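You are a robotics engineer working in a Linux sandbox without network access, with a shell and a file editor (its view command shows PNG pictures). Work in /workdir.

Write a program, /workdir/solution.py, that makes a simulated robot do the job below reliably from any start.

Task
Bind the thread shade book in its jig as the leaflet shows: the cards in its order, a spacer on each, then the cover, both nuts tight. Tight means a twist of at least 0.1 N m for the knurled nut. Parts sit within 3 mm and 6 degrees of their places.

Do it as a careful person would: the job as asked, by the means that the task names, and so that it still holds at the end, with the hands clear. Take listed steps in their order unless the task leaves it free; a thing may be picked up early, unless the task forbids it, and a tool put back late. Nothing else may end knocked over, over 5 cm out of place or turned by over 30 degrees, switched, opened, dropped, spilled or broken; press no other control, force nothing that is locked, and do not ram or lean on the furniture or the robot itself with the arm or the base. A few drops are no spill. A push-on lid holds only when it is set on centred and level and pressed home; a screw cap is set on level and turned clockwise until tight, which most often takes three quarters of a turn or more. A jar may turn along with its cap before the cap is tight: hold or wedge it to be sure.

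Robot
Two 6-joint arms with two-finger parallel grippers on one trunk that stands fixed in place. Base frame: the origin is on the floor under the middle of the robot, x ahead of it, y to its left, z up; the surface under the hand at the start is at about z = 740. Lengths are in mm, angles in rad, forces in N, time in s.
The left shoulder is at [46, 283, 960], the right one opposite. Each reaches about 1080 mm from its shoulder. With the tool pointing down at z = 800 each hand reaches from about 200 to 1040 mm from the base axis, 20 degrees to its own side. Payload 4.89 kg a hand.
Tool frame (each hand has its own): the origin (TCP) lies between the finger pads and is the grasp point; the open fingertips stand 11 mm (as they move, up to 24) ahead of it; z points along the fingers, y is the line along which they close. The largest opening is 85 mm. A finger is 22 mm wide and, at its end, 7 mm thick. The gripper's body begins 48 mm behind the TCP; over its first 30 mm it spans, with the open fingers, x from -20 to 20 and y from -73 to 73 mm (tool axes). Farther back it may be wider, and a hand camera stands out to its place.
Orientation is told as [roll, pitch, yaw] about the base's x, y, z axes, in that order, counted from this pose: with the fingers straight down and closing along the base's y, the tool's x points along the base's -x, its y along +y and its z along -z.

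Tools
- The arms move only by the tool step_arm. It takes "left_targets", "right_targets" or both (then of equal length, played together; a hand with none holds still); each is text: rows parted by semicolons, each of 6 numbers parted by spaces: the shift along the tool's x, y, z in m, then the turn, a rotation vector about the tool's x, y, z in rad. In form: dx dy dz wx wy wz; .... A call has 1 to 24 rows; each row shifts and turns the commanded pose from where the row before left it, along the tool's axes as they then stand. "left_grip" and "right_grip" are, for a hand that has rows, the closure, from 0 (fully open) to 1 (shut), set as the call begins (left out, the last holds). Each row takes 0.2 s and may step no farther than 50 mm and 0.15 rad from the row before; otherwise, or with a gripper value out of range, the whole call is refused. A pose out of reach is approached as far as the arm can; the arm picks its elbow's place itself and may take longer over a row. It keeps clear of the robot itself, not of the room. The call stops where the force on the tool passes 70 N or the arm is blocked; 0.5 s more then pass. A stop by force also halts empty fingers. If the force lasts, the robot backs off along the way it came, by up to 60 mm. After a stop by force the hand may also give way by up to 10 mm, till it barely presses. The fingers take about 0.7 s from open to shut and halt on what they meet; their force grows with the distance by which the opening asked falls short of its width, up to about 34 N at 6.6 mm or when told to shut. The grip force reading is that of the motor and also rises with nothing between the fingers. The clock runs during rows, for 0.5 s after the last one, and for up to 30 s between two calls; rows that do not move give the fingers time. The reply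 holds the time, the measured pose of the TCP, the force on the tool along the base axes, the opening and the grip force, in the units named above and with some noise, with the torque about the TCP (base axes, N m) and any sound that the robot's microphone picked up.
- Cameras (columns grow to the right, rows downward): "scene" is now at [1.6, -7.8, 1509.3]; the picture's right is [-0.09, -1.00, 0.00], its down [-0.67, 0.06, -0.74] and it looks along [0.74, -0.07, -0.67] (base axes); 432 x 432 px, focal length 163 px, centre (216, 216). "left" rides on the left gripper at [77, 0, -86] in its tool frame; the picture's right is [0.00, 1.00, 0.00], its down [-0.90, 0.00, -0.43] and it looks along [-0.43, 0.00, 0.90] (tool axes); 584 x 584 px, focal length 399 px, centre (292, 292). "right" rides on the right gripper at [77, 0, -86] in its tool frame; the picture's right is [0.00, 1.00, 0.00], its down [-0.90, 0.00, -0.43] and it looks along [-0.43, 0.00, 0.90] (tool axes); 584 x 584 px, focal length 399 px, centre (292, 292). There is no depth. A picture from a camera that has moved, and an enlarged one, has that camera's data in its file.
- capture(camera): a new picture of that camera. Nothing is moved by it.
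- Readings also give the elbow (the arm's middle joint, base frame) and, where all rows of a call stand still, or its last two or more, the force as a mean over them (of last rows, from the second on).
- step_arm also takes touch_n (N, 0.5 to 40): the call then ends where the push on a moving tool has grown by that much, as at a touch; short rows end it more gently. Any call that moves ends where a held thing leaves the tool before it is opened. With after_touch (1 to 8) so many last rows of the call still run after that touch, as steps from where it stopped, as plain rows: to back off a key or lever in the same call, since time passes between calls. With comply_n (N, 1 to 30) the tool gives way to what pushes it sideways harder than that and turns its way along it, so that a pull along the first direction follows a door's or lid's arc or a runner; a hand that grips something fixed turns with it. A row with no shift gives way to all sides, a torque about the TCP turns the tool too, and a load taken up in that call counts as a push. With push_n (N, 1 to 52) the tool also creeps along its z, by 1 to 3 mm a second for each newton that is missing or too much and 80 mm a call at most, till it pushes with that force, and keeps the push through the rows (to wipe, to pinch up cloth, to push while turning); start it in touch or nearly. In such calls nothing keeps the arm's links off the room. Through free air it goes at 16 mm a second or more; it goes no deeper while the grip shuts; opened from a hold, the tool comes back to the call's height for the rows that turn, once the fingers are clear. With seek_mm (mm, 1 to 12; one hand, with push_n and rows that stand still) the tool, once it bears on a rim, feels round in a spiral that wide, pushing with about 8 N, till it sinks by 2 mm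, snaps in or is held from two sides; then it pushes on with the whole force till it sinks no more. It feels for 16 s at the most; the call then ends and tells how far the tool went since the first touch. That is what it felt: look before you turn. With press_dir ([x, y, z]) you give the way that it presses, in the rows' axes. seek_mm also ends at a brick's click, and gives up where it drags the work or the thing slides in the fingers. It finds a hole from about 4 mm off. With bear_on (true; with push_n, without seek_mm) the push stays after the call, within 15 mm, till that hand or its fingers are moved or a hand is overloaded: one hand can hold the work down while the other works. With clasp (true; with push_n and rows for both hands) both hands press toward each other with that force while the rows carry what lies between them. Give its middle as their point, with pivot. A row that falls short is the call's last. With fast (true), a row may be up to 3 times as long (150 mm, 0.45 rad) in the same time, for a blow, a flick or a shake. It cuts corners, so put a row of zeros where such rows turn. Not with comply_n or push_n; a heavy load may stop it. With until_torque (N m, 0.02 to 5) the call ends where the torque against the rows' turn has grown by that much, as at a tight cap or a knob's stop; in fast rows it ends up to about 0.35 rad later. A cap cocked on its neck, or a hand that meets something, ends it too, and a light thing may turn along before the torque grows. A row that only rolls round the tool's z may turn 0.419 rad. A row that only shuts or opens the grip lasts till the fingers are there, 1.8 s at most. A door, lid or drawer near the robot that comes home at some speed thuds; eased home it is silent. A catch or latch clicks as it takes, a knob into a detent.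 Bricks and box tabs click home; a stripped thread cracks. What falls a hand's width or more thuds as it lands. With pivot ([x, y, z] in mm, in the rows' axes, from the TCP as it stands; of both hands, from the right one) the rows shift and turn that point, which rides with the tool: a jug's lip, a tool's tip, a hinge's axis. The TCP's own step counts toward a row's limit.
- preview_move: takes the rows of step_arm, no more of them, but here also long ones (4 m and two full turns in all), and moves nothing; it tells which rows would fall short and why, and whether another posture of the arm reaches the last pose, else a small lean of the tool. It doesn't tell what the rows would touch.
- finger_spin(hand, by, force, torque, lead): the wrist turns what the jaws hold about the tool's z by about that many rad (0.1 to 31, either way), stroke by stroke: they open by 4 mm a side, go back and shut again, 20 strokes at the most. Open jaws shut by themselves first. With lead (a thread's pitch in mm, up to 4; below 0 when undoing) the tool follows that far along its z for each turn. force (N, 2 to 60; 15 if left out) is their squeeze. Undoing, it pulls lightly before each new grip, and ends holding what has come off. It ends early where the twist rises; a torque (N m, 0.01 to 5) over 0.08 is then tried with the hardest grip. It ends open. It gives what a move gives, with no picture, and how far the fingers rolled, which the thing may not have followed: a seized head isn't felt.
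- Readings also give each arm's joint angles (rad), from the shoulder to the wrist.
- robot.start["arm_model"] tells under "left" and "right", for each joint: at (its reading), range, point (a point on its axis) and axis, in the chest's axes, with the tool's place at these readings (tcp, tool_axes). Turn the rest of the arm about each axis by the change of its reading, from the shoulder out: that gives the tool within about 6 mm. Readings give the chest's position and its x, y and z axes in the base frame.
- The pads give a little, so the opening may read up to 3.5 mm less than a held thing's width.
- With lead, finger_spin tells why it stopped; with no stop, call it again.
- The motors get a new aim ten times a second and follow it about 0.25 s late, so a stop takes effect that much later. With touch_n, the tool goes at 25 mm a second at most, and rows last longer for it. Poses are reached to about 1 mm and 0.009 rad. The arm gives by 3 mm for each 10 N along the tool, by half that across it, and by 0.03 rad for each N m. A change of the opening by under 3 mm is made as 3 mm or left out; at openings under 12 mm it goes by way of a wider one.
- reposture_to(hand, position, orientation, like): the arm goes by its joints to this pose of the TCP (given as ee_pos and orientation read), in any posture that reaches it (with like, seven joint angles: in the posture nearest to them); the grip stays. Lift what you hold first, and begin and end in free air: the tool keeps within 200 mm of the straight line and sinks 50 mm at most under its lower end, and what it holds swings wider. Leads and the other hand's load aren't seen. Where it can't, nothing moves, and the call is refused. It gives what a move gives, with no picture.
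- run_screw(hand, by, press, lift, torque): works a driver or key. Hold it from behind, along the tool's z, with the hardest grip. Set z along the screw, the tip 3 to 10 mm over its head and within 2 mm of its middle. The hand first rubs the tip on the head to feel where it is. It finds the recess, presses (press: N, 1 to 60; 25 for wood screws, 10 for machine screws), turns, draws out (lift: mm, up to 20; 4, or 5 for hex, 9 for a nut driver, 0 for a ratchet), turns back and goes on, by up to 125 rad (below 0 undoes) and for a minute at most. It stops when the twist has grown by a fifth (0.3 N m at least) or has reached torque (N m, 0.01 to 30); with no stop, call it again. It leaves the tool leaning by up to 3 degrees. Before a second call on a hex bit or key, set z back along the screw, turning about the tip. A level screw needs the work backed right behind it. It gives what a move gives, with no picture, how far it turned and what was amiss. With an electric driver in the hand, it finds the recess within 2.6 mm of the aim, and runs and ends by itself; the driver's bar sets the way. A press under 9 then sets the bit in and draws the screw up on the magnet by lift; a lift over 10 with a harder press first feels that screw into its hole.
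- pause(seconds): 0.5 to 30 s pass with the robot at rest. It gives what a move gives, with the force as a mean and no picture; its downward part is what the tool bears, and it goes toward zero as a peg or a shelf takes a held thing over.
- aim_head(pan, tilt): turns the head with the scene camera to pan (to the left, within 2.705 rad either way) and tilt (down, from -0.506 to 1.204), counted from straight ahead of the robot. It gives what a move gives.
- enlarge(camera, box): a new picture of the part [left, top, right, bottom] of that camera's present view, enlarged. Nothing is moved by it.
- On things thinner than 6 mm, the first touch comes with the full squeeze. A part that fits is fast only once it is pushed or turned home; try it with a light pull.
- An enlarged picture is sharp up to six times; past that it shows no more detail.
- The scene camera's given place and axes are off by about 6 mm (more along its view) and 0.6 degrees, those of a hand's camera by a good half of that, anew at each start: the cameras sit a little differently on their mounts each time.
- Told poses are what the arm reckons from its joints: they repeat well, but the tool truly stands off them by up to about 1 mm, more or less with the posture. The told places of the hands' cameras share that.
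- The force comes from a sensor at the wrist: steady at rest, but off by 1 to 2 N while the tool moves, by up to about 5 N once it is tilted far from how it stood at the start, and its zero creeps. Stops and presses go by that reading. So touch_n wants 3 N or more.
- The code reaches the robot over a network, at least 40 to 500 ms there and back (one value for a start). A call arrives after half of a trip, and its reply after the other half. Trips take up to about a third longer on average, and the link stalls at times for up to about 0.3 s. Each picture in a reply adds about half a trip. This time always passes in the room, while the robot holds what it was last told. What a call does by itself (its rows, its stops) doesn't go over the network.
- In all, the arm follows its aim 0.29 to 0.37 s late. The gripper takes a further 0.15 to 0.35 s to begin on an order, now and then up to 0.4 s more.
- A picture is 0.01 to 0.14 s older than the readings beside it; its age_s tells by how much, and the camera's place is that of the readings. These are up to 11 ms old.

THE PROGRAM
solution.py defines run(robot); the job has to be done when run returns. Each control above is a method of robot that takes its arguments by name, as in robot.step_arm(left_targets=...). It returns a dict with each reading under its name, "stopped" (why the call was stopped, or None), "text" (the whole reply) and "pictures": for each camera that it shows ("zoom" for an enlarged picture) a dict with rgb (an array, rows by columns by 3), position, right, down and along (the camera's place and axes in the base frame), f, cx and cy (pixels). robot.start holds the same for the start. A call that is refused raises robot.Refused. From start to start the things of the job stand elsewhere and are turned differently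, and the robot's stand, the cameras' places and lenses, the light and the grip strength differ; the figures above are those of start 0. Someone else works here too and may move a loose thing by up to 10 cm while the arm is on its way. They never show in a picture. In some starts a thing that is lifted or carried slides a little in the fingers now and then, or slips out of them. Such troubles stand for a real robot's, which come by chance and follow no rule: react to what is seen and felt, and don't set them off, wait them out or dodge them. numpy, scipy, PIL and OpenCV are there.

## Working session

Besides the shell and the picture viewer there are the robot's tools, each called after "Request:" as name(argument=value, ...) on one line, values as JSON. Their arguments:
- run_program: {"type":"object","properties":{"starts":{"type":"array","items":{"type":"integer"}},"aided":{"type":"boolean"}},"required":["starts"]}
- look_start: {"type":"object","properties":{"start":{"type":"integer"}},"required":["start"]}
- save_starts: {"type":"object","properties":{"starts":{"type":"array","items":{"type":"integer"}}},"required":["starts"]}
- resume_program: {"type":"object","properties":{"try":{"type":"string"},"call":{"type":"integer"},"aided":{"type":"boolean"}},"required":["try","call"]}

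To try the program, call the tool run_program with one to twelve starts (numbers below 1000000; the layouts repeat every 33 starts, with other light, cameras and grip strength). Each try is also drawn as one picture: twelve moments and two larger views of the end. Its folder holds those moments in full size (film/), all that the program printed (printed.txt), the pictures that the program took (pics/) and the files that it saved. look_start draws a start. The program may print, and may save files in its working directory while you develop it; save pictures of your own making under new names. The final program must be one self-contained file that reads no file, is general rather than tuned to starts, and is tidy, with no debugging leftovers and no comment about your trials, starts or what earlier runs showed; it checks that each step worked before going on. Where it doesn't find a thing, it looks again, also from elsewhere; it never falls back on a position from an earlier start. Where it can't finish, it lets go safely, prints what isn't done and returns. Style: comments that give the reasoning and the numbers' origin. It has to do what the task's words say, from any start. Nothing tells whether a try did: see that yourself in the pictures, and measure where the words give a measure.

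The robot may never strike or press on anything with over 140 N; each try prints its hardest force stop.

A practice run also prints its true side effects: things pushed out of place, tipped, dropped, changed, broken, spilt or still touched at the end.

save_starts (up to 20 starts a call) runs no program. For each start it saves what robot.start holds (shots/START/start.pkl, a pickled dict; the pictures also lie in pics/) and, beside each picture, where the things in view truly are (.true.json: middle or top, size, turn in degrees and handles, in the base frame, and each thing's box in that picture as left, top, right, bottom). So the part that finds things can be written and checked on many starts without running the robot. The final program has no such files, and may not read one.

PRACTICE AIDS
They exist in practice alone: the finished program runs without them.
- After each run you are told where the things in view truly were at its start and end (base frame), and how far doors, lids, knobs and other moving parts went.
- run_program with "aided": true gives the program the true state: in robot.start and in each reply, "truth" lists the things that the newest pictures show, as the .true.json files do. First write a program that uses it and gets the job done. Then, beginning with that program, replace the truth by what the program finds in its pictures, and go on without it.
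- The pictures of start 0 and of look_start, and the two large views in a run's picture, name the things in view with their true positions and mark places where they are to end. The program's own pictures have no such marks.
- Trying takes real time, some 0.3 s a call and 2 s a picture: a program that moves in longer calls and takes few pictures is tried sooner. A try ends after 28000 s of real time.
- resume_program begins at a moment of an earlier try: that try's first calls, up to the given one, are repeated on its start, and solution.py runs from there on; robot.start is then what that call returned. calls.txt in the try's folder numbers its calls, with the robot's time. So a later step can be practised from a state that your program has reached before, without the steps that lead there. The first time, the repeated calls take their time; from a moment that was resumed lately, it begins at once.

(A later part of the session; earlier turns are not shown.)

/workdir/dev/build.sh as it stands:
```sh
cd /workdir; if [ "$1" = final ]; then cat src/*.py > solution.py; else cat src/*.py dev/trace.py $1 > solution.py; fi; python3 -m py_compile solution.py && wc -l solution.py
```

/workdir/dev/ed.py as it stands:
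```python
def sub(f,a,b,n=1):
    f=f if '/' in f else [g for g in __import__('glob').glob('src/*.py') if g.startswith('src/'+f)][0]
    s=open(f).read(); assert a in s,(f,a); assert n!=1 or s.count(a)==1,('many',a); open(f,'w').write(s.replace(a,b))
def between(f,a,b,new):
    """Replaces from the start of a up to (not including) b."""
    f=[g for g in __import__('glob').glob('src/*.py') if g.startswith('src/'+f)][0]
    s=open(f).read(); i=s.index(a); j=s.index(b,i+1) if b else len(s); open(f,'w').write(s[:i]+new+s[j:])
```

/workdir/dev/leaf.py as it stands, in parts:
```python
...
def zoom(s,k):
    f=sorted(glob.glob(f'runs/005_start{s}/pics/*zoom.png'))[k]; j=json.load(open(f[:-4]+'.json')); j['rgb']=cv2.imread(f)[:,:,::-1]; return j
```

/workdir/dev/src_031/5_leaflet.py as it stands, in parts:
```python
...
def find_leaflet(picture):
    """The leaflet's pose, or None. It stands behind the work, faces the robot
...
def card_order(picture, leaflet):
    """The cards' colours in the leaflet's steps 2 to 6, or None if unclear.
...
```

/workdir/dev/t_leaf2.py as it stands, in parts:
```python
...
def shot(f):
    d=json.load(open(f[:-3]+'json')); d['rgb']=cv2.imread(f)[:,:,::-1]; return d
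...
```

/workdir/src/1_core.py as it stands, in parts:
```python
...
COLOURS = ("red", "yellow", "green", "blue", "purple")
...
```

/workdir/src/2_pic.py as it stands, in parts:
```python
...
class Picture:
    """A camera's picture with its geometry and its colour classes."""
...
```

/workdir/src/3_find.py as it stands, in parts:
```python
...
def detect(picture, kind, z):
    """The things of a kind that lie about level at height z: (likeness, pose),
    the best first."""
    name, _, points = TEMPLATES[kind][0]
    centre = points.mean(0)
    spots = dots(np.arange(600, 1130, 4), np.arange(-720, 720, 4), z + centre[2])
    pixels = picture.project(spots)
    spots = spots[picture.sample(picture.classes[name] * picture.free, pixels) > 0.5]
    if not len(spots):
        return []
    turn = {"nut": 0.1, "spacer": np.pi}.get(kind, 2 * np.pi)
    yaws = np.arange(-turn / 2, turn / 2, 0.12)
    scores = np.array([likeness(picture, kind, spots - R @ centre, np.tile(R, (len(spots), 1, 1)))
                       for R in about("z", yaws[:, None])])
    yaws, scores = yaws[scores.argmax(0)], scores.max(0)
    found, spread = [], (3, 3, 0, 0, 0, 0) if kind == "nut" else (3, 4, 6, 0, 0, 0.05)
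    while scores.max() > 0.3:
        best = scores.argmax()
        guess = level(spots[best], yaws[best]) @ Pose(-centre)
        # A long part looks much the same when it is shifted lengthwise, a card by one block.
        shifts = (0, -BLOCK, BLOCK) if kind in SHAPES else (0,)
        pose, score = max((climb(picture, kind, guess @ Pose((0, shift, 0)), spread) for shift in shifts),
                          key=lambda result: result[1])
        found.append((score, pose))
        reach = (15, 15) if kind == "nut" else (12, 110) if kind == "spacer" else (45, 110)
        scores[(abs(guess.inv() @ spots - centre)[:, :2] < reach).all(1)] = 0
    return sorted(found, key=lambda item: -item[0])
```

```bash
cd /workdir && python3 - <<'E'
exec(open('dev/ed.py').read())
sub('3','np.arange(600, 1130, 4)','np.arange(568, 1130, 4)')
E
cat dev/t_leaf2.py; timeout 500 python3 dev/t_leaf2.py 2>&1 | tail -15
```

```text
exec(open('dev/off.py').read())
import json
def shot(f):
    d=json.load(open(f[:-3]+'json')); d['rgb']=cv2.imread(f)[:,:,::-1]; return d
W=[]
for d in sorted(glob.glob('runs/0[12][0-9]_*')):
    z=sorted(glob.glob(d+'/pics/*zoom.png')); s=sorted(glob.glob(d+'/pics/*scene.png'))
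    if len(z)<2 or d<'runs/019': continue
    p=Picture(shot(z[1]),Picture(shot(s[1])).white); L=find_leaflet(p)
    if not L: print(d,'none'); continue
    band = (np.linspace((-90, 236), (-60, 229), 12) + np.linspace((0, -7), (0, 7), 8)[:, None]).reshape(-1, 2); m=[]
    for step in range(1,6):
        pixels = p.project(L @ on_sheet(band + (102.7 * (step % 4 - 1), -88 * (step // 4))))
        sh = sorted((p.sample(p.classes[c], pixels).mean(), c) for c in COLOURS); m.append((sh[-1][0],sh[-2][0]/sh[-1][0]))
    W.append((min(x[0] for x in m),max(x[1] for x in m)))
    if card_order(p,L)!=list(COLOURS): print(d,card_order(p,L))
print(len(W),np.percentile(W,[0,5,50,95,100],axis=0).T)
46 [[0.53 0.56 0.63 0.69 0.69]
 [0.   0.   0.02 0.12 0.14]]
```

```bash
cd /workdir && sed -i "s#runs/0\[12\]\[0-9\]_\*#runs/03[0-9]_*#" dev/t_leaf2.py && timeout 500 python3 dev/t_leaf2.py 2>&1 | tail -5; cat > /tmp/a.py <<'E'
s=open('dev/t_leaf2.py').read().split('W=[]')[0]; exec(s)
# leaflet reading under a much brighter or darker head camera
for k in (1.9,0.55):
  res=[]
  for d in sorted(glob.glob('runs/032_*'))[:8]:
    z=sorted(glob.glob(d+'/pics/*zoom.png')); s=sorted(glob.glob(d+'/pics/*scene.png'))
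    def g(f):
        a=shot(f); a['rgb']=np.clip(a['rgb']*k,0,255).round(); return a
    w=Picture(g(s[1])).white; L0=find_leaflet(Picture(g(z[0]),w)); p=Picture(g(z[1]),w); L=find_leaflet(p)
    res.append((L0 is not None, L is not None, L and card_order(p,L)==list(COLOURS)))
  print(k,res)
E
timeout 500 python3 /tmp/a.py; sh dev/build.sh
```

```text
24 [[0.53 0.56 0.64 0.68 0.69]
 [0.   0.01 0.02 0.09 0.14]]
1.9 [(True, True, True), (True, True, True), (True, True, True), (True, True, True), (True, True, True), (True, True, True), (True, True, True), (True, True, True)]
0.55 [(True, True, True), (True, True, True), (True, True, True), (True, True, True), (True, True, True), (True, True, True), (True, True, True), (True, True, True)]
1667 solution.py
```

Request:
run_program(starts=[211,1983,1984,1985,1986,1987,1988,1989,1992,1994,1995,2008])

```text
start 211: the program ran to its end; ended at 999 s after 394 calls; force stops 0; side effects: none; picture: runs/034_start211/film.png
truly, at the start (base frame, mm): red shade card middle [827.0, -40.0, 761.0], turned -94.0 degrees; spine spacer middle [728.0, -238.0, 760.0], turned -115.0 degrees; yellow shade card middle [859.0, 409.0, 761.0], turned -79.0 degrees; spine spacer middle [774.0, -259.0, 760.0], turned -115.0 degrees; green shade card middle [733.0, -34.0, 761.0], turned -94.0 degrees; spine spacer middle [819.0, -280.0, 760.0], turned -115.0 degrees; blue shade card middle [673.0, 372.0, 761.0], turned -79.0 degrees; spine spacer middle [865.0, -300.0, 760.0], turned -115.0 degrees; purple shade card middle [922.0, -46.0, 761.0], turned -94.0 degrees; spine spacer middle [910.0, -321.0, 760.0], turned -115.0 degrees; stitched cover middle [766.0, 390.0, 761.0], turned -79.0 degrees; knurled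 nut middle [678.0, 195.0, 746.0], turned 160.0 degrees; knurled nut middle [941.0, 538.0, 746.0], turned 94.0 degrees; spacer rest middle [819.0, -280.0, 749.0], turned -115.0 degrees; right card rest middle [827.0, -40.0, 749.0], turned -94.0 degrees; left card rest middle [766.0, 390.0, 749.0], turned -79.0 degrees
truly, at the end (base frame, mm): yellow shade card middle [811.0, 130.0, 760.0], turned -90.0 degrees; purple shade card middle [811.0, 129.0, 775.0], turned -90.0 degrees; stitched cover middle [811.0, 129.0, 779.0], turned -90.0 degrees; knurled nut middle [832.0, 79.0, 788.0], turned 85.0 degrees; knurled nut middle [832.0, 179.0, 788.0], turned 29.0 degrees; left card rest middle [766.0, 390.0, 749.0], turned -79.0 degrees; spacer rest middle [819.0, -280.0, 749.0], turned -115.0 degrees

start 1983: the program ran to its end; ended at 1057 s after 380 calls; force stops 0; side effects: none; picture: runs/034_start1983/film.png
truly, at the start (base frame, mm): red shade card middle [866.0, -52.0, 761.0], turned -85.0 degrees; spine spacer middle [844.0, -265.0, 760.0], turned -90.0 degrees; yellow shade card middle [859.0, 331.0, 761.0], turned -94.0 degrees; spine spacer middle [894.0, -265.0, 760.0], turned -90.0 degrees; green shade card middle [771.0, -60.0, 761.0], turned -85.0 degrees; spine spacer middle [944.0, -264.0, 760.0], turned -90.0 degrees; blue shade card middle [669.0, 345.0, 761.0], turned -94.0 degrees; spine spacer middle [994.0, -264.0, 760.0], turned -90.0 degrees; purple shade card middle [960.0, -44.0, 761.0], turned -85.0 degrees; spine spacer middle [1044.0, -264.0, 760.0], turned -90.0 degrees; stitched cover middle [764.0, 338.0, 761.0], turned -94.0 degrees; knurled nut middle [942.0, 333.0, 746.0], turned -65.0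 degrees; knurled nut middle [808.0, 574.0, 746.0], turned 16.0 degrees; left card rest middle [764.0, 338.0, 749.0], turned -94.0 degrees; back board middle [811.0, 130.0, 770.0], turned -90.0 degrees
truly, at the end (base frame, mm): red shade card middle [811.0, 130.0, 755.0], turned -90.0 degrees; yellow shade card middle [811.0, 130.0, 760.0], turned -90.0 degrees; purple shade card middle [811.0, 129.0, 775.0], turned -91.0 degrees; stitched cover middle [812.0, 130.0, 779.0], turned -91.0 degrees; knurled nut middle [832.0, 180.0, 788.0], turned -140.0 degrees; knurled nut middle [831.0, 80.0, 788.0], turned -44.0 degrees; left card rest middle [764.0, 338.0, 749.0], turned -94.0 degrees

start 1984: the program ran to its end; ended at 965 s after 352 calls; force stops 0; side effects: none; picture: runs/034_start1984/film.png
truly, at the start (base frame, mm): red shade card middle [809.0, -18.0, 761.0], turned -92.0 degrees; spine spacer middle [662.0, -252.0, 760.0], turned -78.0 degrees; yellow shade card middle [948.0, 378.0, 761.0], turned -85.0 degrees; spine spacer middle [711.0, -241.0, 760.0], turned -78.0 degrees; green shade card middle [715.0, -14.0, 761.0], turned -92.0 degrees; spine spacer middle [760.0, -230.0, 760.0], turned -78.0 degrees; blue shade card middle [759.0, 361.0, 761.0], turned -85.0 degrees; spine spacer middle [809.0, -220.0, 760.0], turned -78.0 degrees; purple shade card middle [904.0, -22.0, 761.0], turned -92.0 degrees; spine spacer middle [857.0, -209.0, 760.0], turned -78.0 degrees; stitched cover middle [853.0, 370.0, 761.0], turned -85.0 degrees; knurled nut middle [781.0, 503.0, 746.0], turned -166.0 degrees; knurled nut middle [674.0, 549.0, 746.0], turned 12.0 degrees; back board middle [811.0, 180.0, 770.0], turned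 -90.0 degrees; spacer rest middle [760.0, -230.0, 749.0], turned -78.0 degrees; left card rest middle [853.0, 370.0, 749.0], turned -85.0 degrees
truly, at the end (base frame, mm): yellow shade card middle [811.0, 180.0, 760.0], turned -90.0 degrees; purple shade card middle [810.0, 179.0, 775.0], turned -90.0 degrees; stitched cover middle [810.0, 179.0, 779.0], turned -90.0 degrees; knurled nut middle [831.0, 229.0, 788.0], turned 124.0 degrees; knurled nut middle [831.0, 129.0, 788.0], turned -42.0 degrees; left card rest middle [853.0, 370.0, 749.0], turned -85.0 degrees; spacer rest middle [760.0, -230.0, 749.0], turned -78.0 degrees

start 1985: the program ran to its end; ended at 1089 s after 399 calls; force stops 0; side effects: none; picture: runs/034_start1985/film.png
truly, at the start (base frame, mm): red shade card middle [865.0, -99.0, 761.0], turned -80.0 degrees; spine spacer middle [714.0, -322.0, 760.0], turned -78.0 degrees; yellow shade card middle [952.0, 352.0, 761.0], turned -80.0 degrees; spine spacer middle [763.0, -312.0, 760.0], turned -78.0 degrees; green shade card middle [772.0, -115.0, 761.0], turned -80.0 degrees; spine spacer middle [811.0, -301.0, 760.0], turned -78.0 degrees; blue shade card middle [765.0, 318.0, 761.0], turned -80.0 degrees; spine spacer middle [860.0, -290.0, 760.0], turned -78.0 degrees; purple shade card middle [959.0, -83.0, 761.0], turned -80.0 degrees; spine spacer middle [909.0, -279.0, 760.0], turned -78.0 degrees; stitched cover middle [858.0, 335.0, 761.0], turned -80.0 degrees; knurled nut middle [792.0, 190.0, 746.0], turned 156.0 degrees; spacer rest middle [811.0, -301.0, 749.0], turned -78.0 degrees; right card rest middle [865.0, -99.0, 749.0], turned -80.0 degrees
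truly, at the end (base frame, mm): red shade card middle [811.0, 79.0, 755.0], turned -90.0 degrees; yellow shade card middle [812.0, 80.0, 760.0], turned -90.0 degrees; green shade card middle [811.0, 79.0, 765.0], turned -90.0 degrees; blue shade card middle [811.0, 79.0, 770.0], turned -90.0 degrees; purple shade card middle [811.0, 79.0, 775.0], turned -90.0 degrees; stitched cover middle [810.0, 79.0, 779.0], turned -90.0 degrees; knurled nut middle [831.0, 130.0, 788.0], turned 120.0 degrees; knurled nut middle [832.0, 30.0, 788.0], turned 10.0 degrees; spacer rest middle [811.0, -301.0, 749.0], turned -78.0 degrees; left card rest middle [858.0, 335.0, 749.0], turned -80.0 degrees

start 1986: the program ran to its end; ended at 897 s after 357 calls; force stops 0; side effects: none; picture: runs/034_start1986/film.png
truly, at the start (base frame, mm): red shade card middle [849.0, -102.0, 761.0], turned -88.0 degrees; spine spacer middle [683.0, -350.0, 760.0], turned -76.0 degrees; yellow shade card middle [938.0, 325.0, 761.0], turned -93.0 degrees; spine spacer middle [731.0, -338.0, 760.0], turned -76.0 degrees; green shade card middle [754.0, -104.0, 761.0], turned -88.0 degrees; spine spacer middle [780.0, -327.0, 760.0], turned -76.0 degrees; blue shade card middle [748.0, 336.0, 761.0], turned -93.0 degrees; spine spacer middle [828.0, -315.0, 760.0], turned -76.0 degrees; purple shade card middle [944.0, -99.0, 761.0], turned -88.0 degrees; spine spacer middle [877.0, -303.0, 760.0], turned -76.0 degrees; stitched cover middle [843.0, 330.0, 761.0], turned -93.0 degrees; knurled nut middle [892.0, 88.0, 746.0], turned -180.0 degrees; knurled nut middle [740.0, 213.0, 746.0], turned -93.0 degrees; spacer rest middle [780.0, -327.0, 749.0], turned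 -76.0 degrees; left card rest middle [843.0, 330.0, 749.0], turned -93.0 degrees; back board middle [811.0, 80.0, 770.0], turned -90.0 degrees
truly, at the end (base frame, mm): red shade card middle [812.0, 80.0, 755.0], turned -90.0 degrees; blue shade card middle [812.0, 80.0, 770.0], turned -90.0 degrees; purple shade card middle [812.0, 79.0, 775.0], turned -90.0 degrees; stitched cover middle [812.0, 79.0, 779.0], turned -90.0 degrees; knurled nut middle [832.0, 130.0, 788.0], turned 101.0 degrees; knurled nut middle [832.0, 30.0, 788.0], turned -107.0 degrees; spacer rest middle [780.0, -327.0, 749.0], turned -76.0 degrees; left card rest middle [843.0, 330.0, 749.0], turned -93.0 degrees

start 1987: the program ran to its end; ended at 1136 s after 413 calls; force stops 0; side effects: none; picture: runs/034_start1987/film.png
truly, at the start (base frame, mm): red shade card middle [908.0, -220.0, 761.0], turned -91.0 degrees; spine spacer middle [858.0, -479.0, 760.0], turned -61.0 degrees; yellow shade card middle [918.0, 171.0, 761.0], turned -87.0 degrees; spine spacer middle [902.0, -454.0, 760.0], turned -61.0 degrees; green shade card middle [813.0, -219.0, 761.0], turned -91.0 degrees; spine spacer middle [946.0, -430.0, 760.0], turned -61.0 degrees; blue shade card middle [728.0, 161.0, 761.0], turned -87.0 degrees; spine spacer middle [990.0, -406.0, 760.0], turned -61.0 degrees; purple shade card middle [1003.0, -221.0, 761.0], turned -91.0 degrees; spine spacer middle [1034.0, -382.0, 760.0], turned -61.0 degrees; stitched cover middle [823.0, 166.0, 761.0], turned -87.0 degrees; right card rest middle [908.0, -220.0, 749.0], turned -91.0 degrees; spacer rest middle [946.0, -430.0, 749.0], turned -61.0 degrees; left card rest middle [823.0,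 166.0, 749.0], turned -87.0 degrees; back board middle [811.0, -20.0, 770.0], turned -90.0 degrees
truly, at the end (base frame, mm): red shade card middle [811.0, -20.0, 755.0], turned -90.0 degrees; spine spacer middle [831.0, -21.0, 756.0], turned -90.0 degrees; yellow shade card middle [811.0, -20.0, 760.0], turned -90.0 degrees; green shade card middle [810.0, -20.0, 765.0], turned -90.0 degrees; spine spacer middle [831.0, -21.0, 766.0], turned -90.0 degrees; blue shade card middle [811.0, -20.0, 770.0], turned -90.0 degrees; purple shade card middle [811.0, -20.0, 775.0], turned -90.0 degrees; spine spacer middle [831.0, -20.0, 776.0], turned -90.0 degrees; stitched cover middle [811.0, -20.0, 779.0], turned -90.0 degrees; knurled nut middle [831.0, -70.0, 788.0], turned -75.0 degrees; knurled nut middle [831.0, 30.0, 788.0], turned -37.0 degrees; spacer rest middle [946.0, -430.0, 749.0], turned -61.0 degrees

start 1988: the program ran to its end; ended at 459 s after 267 calls; force stops 0; side effects: none; picture: runs/034_start1988/film.png
truly, at the start (base frame, mm): red shade card middle [822.0, -73.0, 761.0], turned -99.0 degrees; spine spacer middle [751.0, -294.0, 760.0], turned -89.0 degrees; yellow shade card middle [1011.0, 309.0, 761.0], turned -95.0 degrees; spine spacer middle [801.0, -293.0, 760.0], turned -89.0 degrees; green shade card middle [728.0, -58.0, 761.0], turned -99.0 degrees; spine spacer middle [851.0, -292.0, 760.0], turned -89.0 degrees; blue shade card middle [821.0, 324.0, 761.0], turned -95.0 degrees; spine spacer middle [901.0, -291.0, 760.0], turned -89.0 degrees; purple shade card middle [916.0, -87.0, 761.0], turned -99.0 degrees; spine spacer middle [951.0, -290.0, 760.0], turned -89.0 degrees; stitched cover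 middle [916.0, 317.0, 761.0], turned -95.0 degrees; left card rest middle [916.0, 317.0, 749.0], turned -95.0 degrees; back board middle [861.0, 130.0, 770.0], turned -90.0 degrees; spacer rest middle [851.0, -292.0, 749.0], turned -89.0 degrees; right card rest middle [822.0, -73.0, 749.0], turned -99.0 degrees
truly, at the end (base frame, mm): red shade card middle [862.0, 130.0, 755.0], turned -90.0 degrees; yellow shade card middle [862.0, 131.0, 760.0], turned -90.0 degrees; green shade card middle [862.0, 130.0, 765.0], turned -90.0 degrees; spine spacer middle [882.0, 130.0, 766.0], turned -90.0 degrees; blue shade card middle [861.0, 130.0, 770.0], turned -90.0 degrees; purple shade card middle [862.0, 130.0, 775.0], turned -90.0 degrees; spine spacer middle [951.0, -290.0, 760.0], turned -89.0 degrees; stitched cover middle [885.0, 319.0, 761.0], turned -94.0 degrees; spacer rest middle [851.0, -292.0, 749.0], turned -89.0 degrees; left card rest middle [916.0, 317.0, 749.0], turned -95.0 degrees
Not done: the spacer part is out of reach.

start 1989: the program ran to its end; ended at 875 s after 368 calls; force stops 0; side effects: none; picture: runs/034_start1989/film.png
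truly, at the start (base frame, mm): red shade card middle [866.0, -94.0, 761.0], turned -83.0 degrees; spine spacer middle [704.0, -415.0, 760.0], turned -60.0 degrees; yellow shade card middle [864.0, 316.0, 761.0], turned -91.0 degrees; spine spacer middle [748.0, -390.0, 760.0], turned -60.0 degrees; green shade card middle [772.0, -105.0, 761.0], turned -83.0 degrees; spine spacer middle [791.0, -364.0, 760.0], turned -60.0 degrees; blue shade card middle [674.0, 320.0, 761.0], turned -91.0 degrees; spine spacer middle [834.0, -339.0, 760.0], turned -60.0 degrees; purple shade card middle [960.0, -83.0, 761.0], turned -83.0 degrees; spine spacer middle [877.0, -314.0, 760.0], turned -60.0 degrees; stitched cover middle [769.0, 318.0, 761.0], turned -91.0 degrees; knurled nut middle [676.0, 168.0, 746.0], turned -72.0 degrees; left card rest middle [769.0, 318.0, 749.0], turned -91.0 degrees; back board middle [811.0, 80.0, 770.0], turned -90.0 degrees; spacer rest middle [791.0, -364.0, 749.0], turned -60.0 degrees
truly, at the end (base frame, mm): purple shade card middle [811.0, 80.0, 775.0], turned -90.0 degrees; stitched cover middle [811.0, 80.0, 780.0], turned -90.0 degrees; knurled nut middle [832.0, 129.0, 788.0], turned -96.0 degrees; knurled nut middle [832.0, 29.0, 788.0], turned 116.0 degrees; spacer rest middle [791.0, -364.0, 749.0], turned -60.0 degrees; left card rest middle [769.0, 318.0, 749.0], turned -91.0 degrees

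start 1992: the program ran to its end; ended at 1092 s after 375 calls; force stops 0; side effects: none; picture: runs/034_start1992/film.png
truly, at the start (base frame, mm): red shade card middle [771.0, -93.0, 761.0], turned -94.0 degrees; spine spacer middle [647.0, -366.0, 760.0], turned -84.0 degrees; yellow shade card middle [949.0, 332.0, 761.0], turned -91.0 degrees; spine spacer middle [697.0, -361.0, 760.0], turned -84.0 degrees; green shade card middle [676.0, -86.0, 761.0], turned -94.0 degrees; spine spacer middle [747.0, -356.0, 760.0], turned -84.0 degrees; blue shade card middle [759.0, 336.0, 761.0], turned -91.0 degrees; spine spacer middle [796.0, -351.0, 760.0], turned -84.0 degrees; purple shade card middle [865.0, -99.0, 761.0], turned -94.0 degrees; spine spacer middle [846.0, -346.0, 760.0], turned -84.0 degrees; stitched cover middle [854.0, 334.0, 761.0], turned -91.0 degrees; knurled nut middle [778.0, 474.0, 746.0], turned 92.0 degrees; knurled nut middle [686.0, 173.0, 746.0], turned 155.0 degrees; left card rest middle [854.0, 334.0, 749.0], turned -91.0 degrees; back board middle [811.0, 80.0, 770.0], turned -90.0 degrees; spacer rest middle [747.0, -356.0, 749.0], turned -84.0 degrees
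truly, at the end (base frame, mm): yellow shade card middle [811.0, 80.0, 760.0], turned -90.0 degrees; green shade card middle [812.0, 79.0, 765.0], turned -90.0 degrees; blue shade card middle [811.0, 80.0, 770.0], turned -90.0 degrees; purple shade card middle [811.0, 79.0, 775.0], turned -90.0 degrees; stitched cover middle [812.0, 80.0, 779.0], turned -90.0 degrees; knurled nut middle [832.0, 30.0, 788.0], turned 20.0 degrees; knurled nut middle [831.0, 130.0, 788.0], turned 62.0 degrees; spacer rest middle [747.0, -356.0, 749.0], turned -84.0 degrees; left card rest middle [854.0, 334.0, 749.0], turned -91.0 degrees

start 1994: the program ran to its end; ended at 424 s after 210 calls; force stops 0; side effects: none; picture: runs/034_start1994/film.png
truly, at the start (base frame, mm): red shade card middle [909.0, -184.0, 761.0], turned -86.0 degrees; spine spacer middle [692.0, -387.0, 760.0], turned -90.0 degrees; yellow shade card middle [998.0, 258.0, 761.0], turned -96.0 degrees; spine spacer middle [742.0, -387.0, 760.0], turned -90.0 degrees; green shade card middle [814.0, -190.0, 761.0], turned -86.0 degrees; spine spacer middle [792.0, -387.0, 760.0], turned -90.0 degrees; blue shade card middle [809.0, 279.0, 761.0], turned -96.0 degrees; spine spacer middle [842.0, -387.0, 760.0], turned -90.0 degrees; purple shade card middle [1004.0, -178.0, 761.0], turned -86.0 degrees; spine spacer middle [892.0, -387.0, 760.0], turned -90.0 degrees; stitched cover middle [903.0, 269.0, 761.0], turned -96.0 degrees; knurled nut middle [940.0, 150.0, 746.0], turned -153.0 degrees; spacer rest middle [792.0, -387.0, 749.0], turned -90.0 degrees
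truly, at the end (base frame, mm): red shade card middle [861.0, 29.0, 755.0], turned -90.0 degrees; spine spacer middle [881.0, 29.0, 756.0], turned -90.0 degrees; yellow shade card middle [970.0, 239.0, 761.0], turned -95.0 degrees; spine spacer middle [742.0, -387.0, 760.0], turned -90.0 degrees; green shade card middle [814.0, -190.0, 761.0], turned -86.0 degrees; spine spacer middle [792.0, -387.0, 760.0], turned -90.0 degrees; blue shade card middle [797.0, 280.0, 761.0], turned -96.0 degrees; spine spacer middle [842.0, -387.0, 760.0], turned -90.0 degrees; purple shade card middle [1004.0, -178.0, 761.0], turned -86.0 degrees; spine spacer middle [892.0, -387.0, 760.0], turned -90.0 degrees; stitched cover middle [914.0, 265.0, 761.0], turned -95.0 degrees; knurled nut middle [940.0, 150.0, 746.0], turned -153.0 degrees; spacer rest middle [792.0, -387.0, 749.0], turned -90.0 degrees; left card rest middle [895.0, 269.0, 749.0], turned -96.0 degrees
Not done: the yellow part could not be put on the posts.

start 1995: the program ran to its end; ended at 1073 s after 504 calls; force stops 0; side effects: none; picture: runs/034_start1995/film.png
truly, at the start (base frame, mm): red shade card middle [777.0, -217.0, 761.0], turned -86.0 degrees; spine spacer middle [662.0, -479.0, 760.0], turned -66.0 degrees; yellow shade card middle [900.0, 155.0, 761.0], turned -89.0 degrees; spine spacer middle [708.0, -459.0, 760.0], turned -66.0 degrees; green shade card middle [682.0, -223.0, 761.0], turned -86.0 degrees; spine spacer middle [754.0, -439.0, 760.0], turned -66.0 degrees; blue shade card middle [710.0, 152.0, 761.0], turned -89.0 degrees; spine spacer middle [800.0, -419.0, 760.0], turned -66.0 degrees; purple shade card middle [871.0, -211.0, 761.0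], turned -86.0 degrees; spine spacer middle [845.0, -399.0, 760.0], turned -66.0 degrees; stitched cover middle [805.0, 153.0, 761.0], turned -89.0 degrees; knurled nut middle [1032.0, 156.0, 746.0], turned 60.0 degrees; knurled nut middle [706.0, 333.0, 746.0], turned 68.0 degrees; spacer rest middle [754.0, -439.0, 749.0], turned -66.0 degrees; right card rest middle [777.0, -217.0, 749.0], turned -86.0 degrees; left card rest middle [805.0, 153.0, 749.0], turned -89.0 degrees
truly, at the end (base frame, mm): red shade card middle [811.0, -20.0, 755.0], turned -90.0 degrees; yellow shade card middle [812.0, -20.0, 760.0], turned -90.0 degrees; green shade card middle [811.0, -21.0, 765.0], turned -90.0 degrees; blue shade card middle [811.0, -20.0, 770.0], turned -90.0 degrees; purple shade card middle [811.0, -20.0, 774.0], turned -90.0 degrees; stitched cover middle [811.0, -21.0, 779.0], turned -90.0 degrees; knurled nut middle [884.0, 35.0, 748.0], turned 139.0 degrees; knurled nut middle [813.0, -23.0, 789.0], turned -149.0 degrees; spacer rest middle [754.0, -439.0, 749.0], turned -66.0 degrees; right card rest middle [777.0, -217.0, 749.0], turned -86.0 degrees
Not done: no nut could be set on the left post.

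start 2008: the program ran to its end; ended at 1013 s after 361 calls; force stops 0; side effects: none; picture: runs/034_start2008/film.png
truly, at the start (base frame, mm): red shade card middle [828.0, -79.0, 761.0], turned -98.0 degrees; spine spacer middle [825.0, -295.0, 760.0], turned -79.0 degrees; yellow shade card middle [981.0, 381.0, 761.0], turned -76.0 degrees; spine spacer middle [874.0, -286.0, 760.0], turned -79.0 degrees; green shade card middle [734.0, -66.0, 761.0], turned -98.0 degrees; spine spacer middle [923.0, -276.0, 760.0], turned -79.0 degrees; blue shade card middle [797.0, 334.0, 761.0], turned -76.0 degrees; spine spacer middle [972.0, -266.0, 760.0], turned -79.0 degrees; purple shade card middle [922.0, -92.0, 761.0], turned -98.0 degrees; spine spacer middle [1021.0, -256.0, 760.0], turned -79.0 degrees; stitched cover middle [889.0, 358.0, 761.0], turned -76.0 degrees; knurled nut middle [692.0, 435.0, 746.0], turned 66.0 degrees; knurled nut middle [828.0, 548.0, 746.0], turned -89.0 degrees; back board middle [811.0, 130.0, 770.0], turned -90.0 degrees; left card rest middle [889.0, 358.0, 749.0], turned -76.0 degrees; right card rest middle [828.0, -79.0, 749.0], turned -98.0 degrees
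truly, at the end (base frame, mm): yellow shade card middle [812.0, 129.0, 760.0], turned -90.0 degrees; purple shade card middle [812.0, 130.0, 775.0], turned -90.0 degrees; stitched cover middle [811.0, 130.0, 779.0], turned -90.0 degrees; knurled nut middle [832.0, 179.0, 788.0], turned 12.0 degrees; knurled nut middle [832.0, 79.0, 788.0], turned -151.0 degrees; left card rest middle [889.0, 358.0, 749.0], turned -76.0 degrees
```

```bash
cd /workdir && cat > dev/ev.sh <<'E'
for d in runs/$1_*; do echo "== $d"; grep -E 'SHORT|False|< confirm None|< pick_nut None|> survey|> put_back|> rest_nut|held thing|drag_clear|> turn_nut' $d/trace.txt | grep -v 'survey (spacer,cover' | cut -c1-100 | head -16; done
E
sh dev/ev.sh 033
```

```text
== runs/033_*grep: runs/033_*/trace.txt: No such file or directory
```

```bash
cd /workdir && sh dev/ev.sh 034 | cut -c1-90; echo; awk -F'[][ ]' '$2>=250' runs/034_start1988/trace.txt | cut -c1-170 | tail -32
```

```text
== runs/034_start1983
== runs/034_start1984
[233 456]    step_arm r (810.50,162.80,809.80) F (-1.20,-0.10,-0.20) gap 41.00 STOP stoppe
[233 456] < thread False
[233 456] > put_back R purple <9.9,0.0,21.4 y-1.570 t2.791> <903.8,-22.1,759.0 y-0.053 t0.
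[233 456] < put_back False
== runs/034_start1985
[343 802] < pick_nut None
[343 802] > survey (nut)
== runs/034_start1986
== runs/034_start1987
[327 612] < pick_nut None
[327 612] > survey (nut)
== runs/034_start1988
== runs/034_start1989
== runs/034_start1992
[293 610] < pick_nut None
[293 610] > survey (nut)
== runs/034_start1994
[121 262]    step_arm l (921.40,201.60,819.20) F (0.30,0.10,-0.10) gap 49.60 STOP stopped 
[121 262] < thread False
[121 262] > put_back L yellow <10.1,0.0,17.3 y1.571 t3.136> <947.2,263.5,759.0 y-0.088 t0.
[121 262] < put_back False
[130 275] < seated False
[130 275] > survey (yellow)
== runs/034_start1995
[318 629] < pick_nut (L,<-8.9,0.0,28.8 y-0.006 t2.592>,False)
[318 629] > rest_nut L <-8.9,0.0,28.8 y-0.006 t2.592> left post
[332 661]    step_arm r (830.50,21.10,836.10) F (-1.10,0.70,-0.40) gap 10.10 STOP stopped 
[332 661] < set_nut False
[332 661] > rest_nut R <0.2,0.0,27.9 y-0.003 t3.136> left post
[332 661] < rest_nut False
[336 666] < tighten False
[345 685]    step_arm l (738.80,256.30,849.70) F (-0.40,0.80,0.20) gap 9.20 STOP stopped i
[345 685] < set_nut False
[345 685] > rest_nut L <-0.5,0.0,27.5 y0.001 t3.138> left post
[345 685] < rest_nut False
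[349 691] < tighten False
[349 691] > survey (nut)
[375 755]    step_arm l (829.70,43.00,849.60) F (-0.20,1.60,0.80) gap 9.20 STOP stopped in
[375 755] < set_nut False
[375 755] > rest_nut L <0.3,0.0,26.9 y-0.000 t3.139> left post
== runs/034_start2008
== runs/034_start211
[338 741] < pick_nut None
[338 741] > survey (nut)

[250 428]    step_arm r (913.40,-104.90,776.10) F (0.40,-0.30,-0.60) gap 66.50 
[251 429] < pick (R,<9.0,0.0,24.1 y-1.574 t2.657>,<916.6,-86.1,759.0 y-0.147 t0.000>,True)
[251 429] > thread R purple <9.0,0.0,24.1 y-1.574 t2.657>
[253 432]   measure pic253 purple <861.8,131.1,801.0 y0.007 t0.007> sh 0.86 d [ 0.5 -0.1 -1.9] [-2. 11.  1.]
[255 438]    step_arm r (861.10,111.90,796.00) F (-0.10,-0.50,-0.50) gap 58.00 
[256 438]   measure pic256 purple <861.9,130.8,776.9 y0.007 t0.007> sh 0.80 d [ 0.1 -0.2 -0.2] [ 3.  8. -0.]
[256 438] < thread True
[258 444] > seated R purple <861.9,112.0,840.0 y-1.565 t2.657>
[258 444] > feel_top R 772.05
[259 446]    step_arm r (882.30,126.20,818.50) F (0.80,-0.60,-0.50) gap 0.00 
[260 447]    step_arm r (882.20,126.00,806.60) F (0.50,-0.10,-0.40) gap 0.00 
[261 449]    step_arm r (882.20,126.20,798.80) F (0.30,0.10,0.80) gap 0.00 STOP stopped in row 7 (right hand): the force on the tool changed by as much as 
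[263 451] < feel_top 772.02
[265 452]   sight R pic265 <861.8,131.3,748.1 y0.009 t0.000> 
[265 452]   measure pic265 purple <862.1,130.9,770.3 y0.007 t0.003> sh 0.88 d [ 0.3 -0.4 -1.7] [-1.  2. -1.]
[265 452] < seated True
[265 452] < add None
[265 452] > add spacer
[265 452] > pick spacer
[267 459] end
```

```bash
cd /workdir && awk '/> add yellow/{f=1} f' runs/034_start1994/trace.txt | cut -c1-190 | head -60
```

```text
[96 210] > add yellow
[96 210] > pick yellow
[96 210] > draw_nearer yellow <998.7,260.8,759.0 y-0.103 t0.000> 50
[96 210] > draw_nearer cover <902.6,270.1,759.0 y-0.099 t0.000> 25.41
[96 210] > draw_nearer blue <808.2,279.6,759.0 y-0.099 t0.000> 2.53
[96 210] > confirm L blue <808.2,279.6,759.0 y-0.099 t0.000> <847.0,275.7,837.6 y-0.099 t2.880> 56.00
[99 219]   measure pic99 blue <808.4,278.0,758.9 y-0.099 t0.007> sh 1.00 d [ 0.4 -1.5 -0.1] [-0. -7.  0.]
[99 219] < confirm <808.4,278.0,759.0 y-0.099 t0.000>
[100 223]    step_arm l (847.10,274.80,777.10) F (0.80,0.10,-0.30) gap 56.40 
[101 224]    step_arm l (841.30,274.70,777.10) F (1.00,0.70,-0.50) gap 56.40 
[103 227] < draw_nearer None
[103 227] < draw_nearer None
[103 227] < draw_nearer None
[103 227] < pick None
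[103 227] > pick yellow
[103 227] > draw_nearer yellow <998.7,260.8,759.0 y-0.103 t0.000> 50
[103 227] > draw_nearer cover <902.6,270.1,759.0 y-0.099 t0.000> 25.41
[103 227] > confirm L cover <902.6,270.1,759.0 y-0.099 t0.000> <941.9,266.2,837.6 y-0.099 t2.880> 56.00
[105 229]   measure pic105 cover <903.0,268.0,758.7 y-0.100 t0.004> sh 0.96 d [ 0.6 -2.1 -0.3] [-2. -4. -0.]
[105 229] < confirm <903.0,268.0,759.0 y-0.100 t0.000>
[106 233]    step_arm l (942.30,265.00,777.60) F (0.40,0.20,-0.60) gap 56.40 
[107 235]    step_arm l (914.00,266.90,777.70) F (0.90,0.40,-0.70) gap 56.40 
[109 238] < draw_nearer None
[109 238] < draw_nearer None
[109 238] < pick None
[109 238] > pick yellow
[109 238] > draw_nearer yellow <998.7,260.8,759.0 y-0.103 t0.000> 50
[109 238] > confirm L yellow <998.7,260.8,759.0 y-0.103 t0.000> <1034.7,257.1,838.2 y-0.103 t2.705> 56.00
[111 240]   measure pic111 yellow <997.5,257.9,758.6 y-0.100 t0.004> sh 0.98 d [-1.  -3.  -0.4] [-3. -3.  3.]
[111 240] < confirm <997.5,257.9,759.0 y-0.100 t0.000>
[112 244]    step_arm l (1033.50,254.70,778.60) F (1.00,0.70,-1.00) gap 56.40 
[113 247]    step_arm l (980.40,259.60,777.80) F (1.00,0.40,-1.40) gap 56.40 
[115 249] < draw_nearer None
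[115 249] < pick None
[115 249] > pick yellow
[115 249] > confirm L yellow <947.3,262.9,759.0 y-0.100 t0.000> <948.3,272.9,831.0 y1.471 t3.142> 66.00
[117 254]   measure pic117 yellow <947.2,263.5,759.2 y-0.088 t0.007> sh 0.97 d [-0.2  0.5  0.2] [ 6.  2. 12.]
[117 254] < confirm <947.2,263.5,759.0 y-0.088 t0.000>
[119 258]    step_arm l (947.70,273.50,774.30) F (0.80,-0.50,0.90) gap 66.40 STOP stopped in row 4 (left hand): the force on the tool changed by as much as w
[120 260] < pick (L,<10.1,0.0,17.3 y1.571 t3.136>,<947.2,263.5,759.0 y-0.088 t0.000>,True)
[120 260] > thread L yellow <10.1,0.0,17.3 y1.571 t3.136>
[121 262]    step_arm l (921.40,201.60,819.20) F (0.30,0.10,-0.10) gap 49.60 STOP stopped in row 5 (left hand): the held thing left the tool; the commanded p
[121 262] < thread False
[121 262] > put_back L yellow <10.1,0.0,17.3 y1.571 t3.136> <947.2,263.5,759.0 y-0.088 t0.000>
[121 262] < put_back False
[123 264] > seated L yellow <860.5,40.4,840.0 y1.579 t3.136>
[123 264] > feel_top L 757.95
[124 266]    step_arm l (881.20,30.10,817.30) F (0.50,-0.30,-0.30) gap 0.00 
[125 269]    step_arm l (881.10,30.60,790.50) F (0.10,-0.10,-0.40) gap 0.00 
[126 271]    step_arm l (881.40,30.30,781.50) F (0.60,0.10,0.80) gap 0.00 STOP stopped in row 8 (left hand): the force on the tool changed by as much as w
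[128 273] < feel_top 756.65
[130 275]   sight L pic130 <860.8,29.4,748.9 y0.009 t0.000> 
[130 275]   measure pic130 yellow <860.8,29.2,754.9 y0.014 t0.026> sh 0.75 d [-0.  -0.3 -3. ] [25.  9.  5.]
[130 275] < seated False
[130 275] > pick yellow
[130 275] > survey (yellow)
[132 278]   measure pic132 yellow <940.4,246.1,759.3 y-0.063 t0.004> sh 1.00 d [ 0.3 -0.8  0.3] [1. 4. 2.]
[134 281]   measure pic134 yellow <942.0,245.9,757.5 y-0.065 t0.002> sh 1.00 d [ 1.1 -1.3 -1.5] [ 2. -1. 19.]
[137 290]   measure pic137 yellow <943.2,243.7,759.4 y-0.065 t0.011> sh 0.98 d [ 1.3 -1.   0.4] [-10.  -2.  12.]
[146 313] < survey None {spacer:(<787.9,-385.7,759.0 y-0.025 t0.000>,<888.4,-388.0,759.0 y-0.024 t0.000>,<738.1,-384.3,759.0 y-0.024 t0.000>,<838.2,-386.9,759.0 y-0.024 t0.000>) cover:(<877.
```

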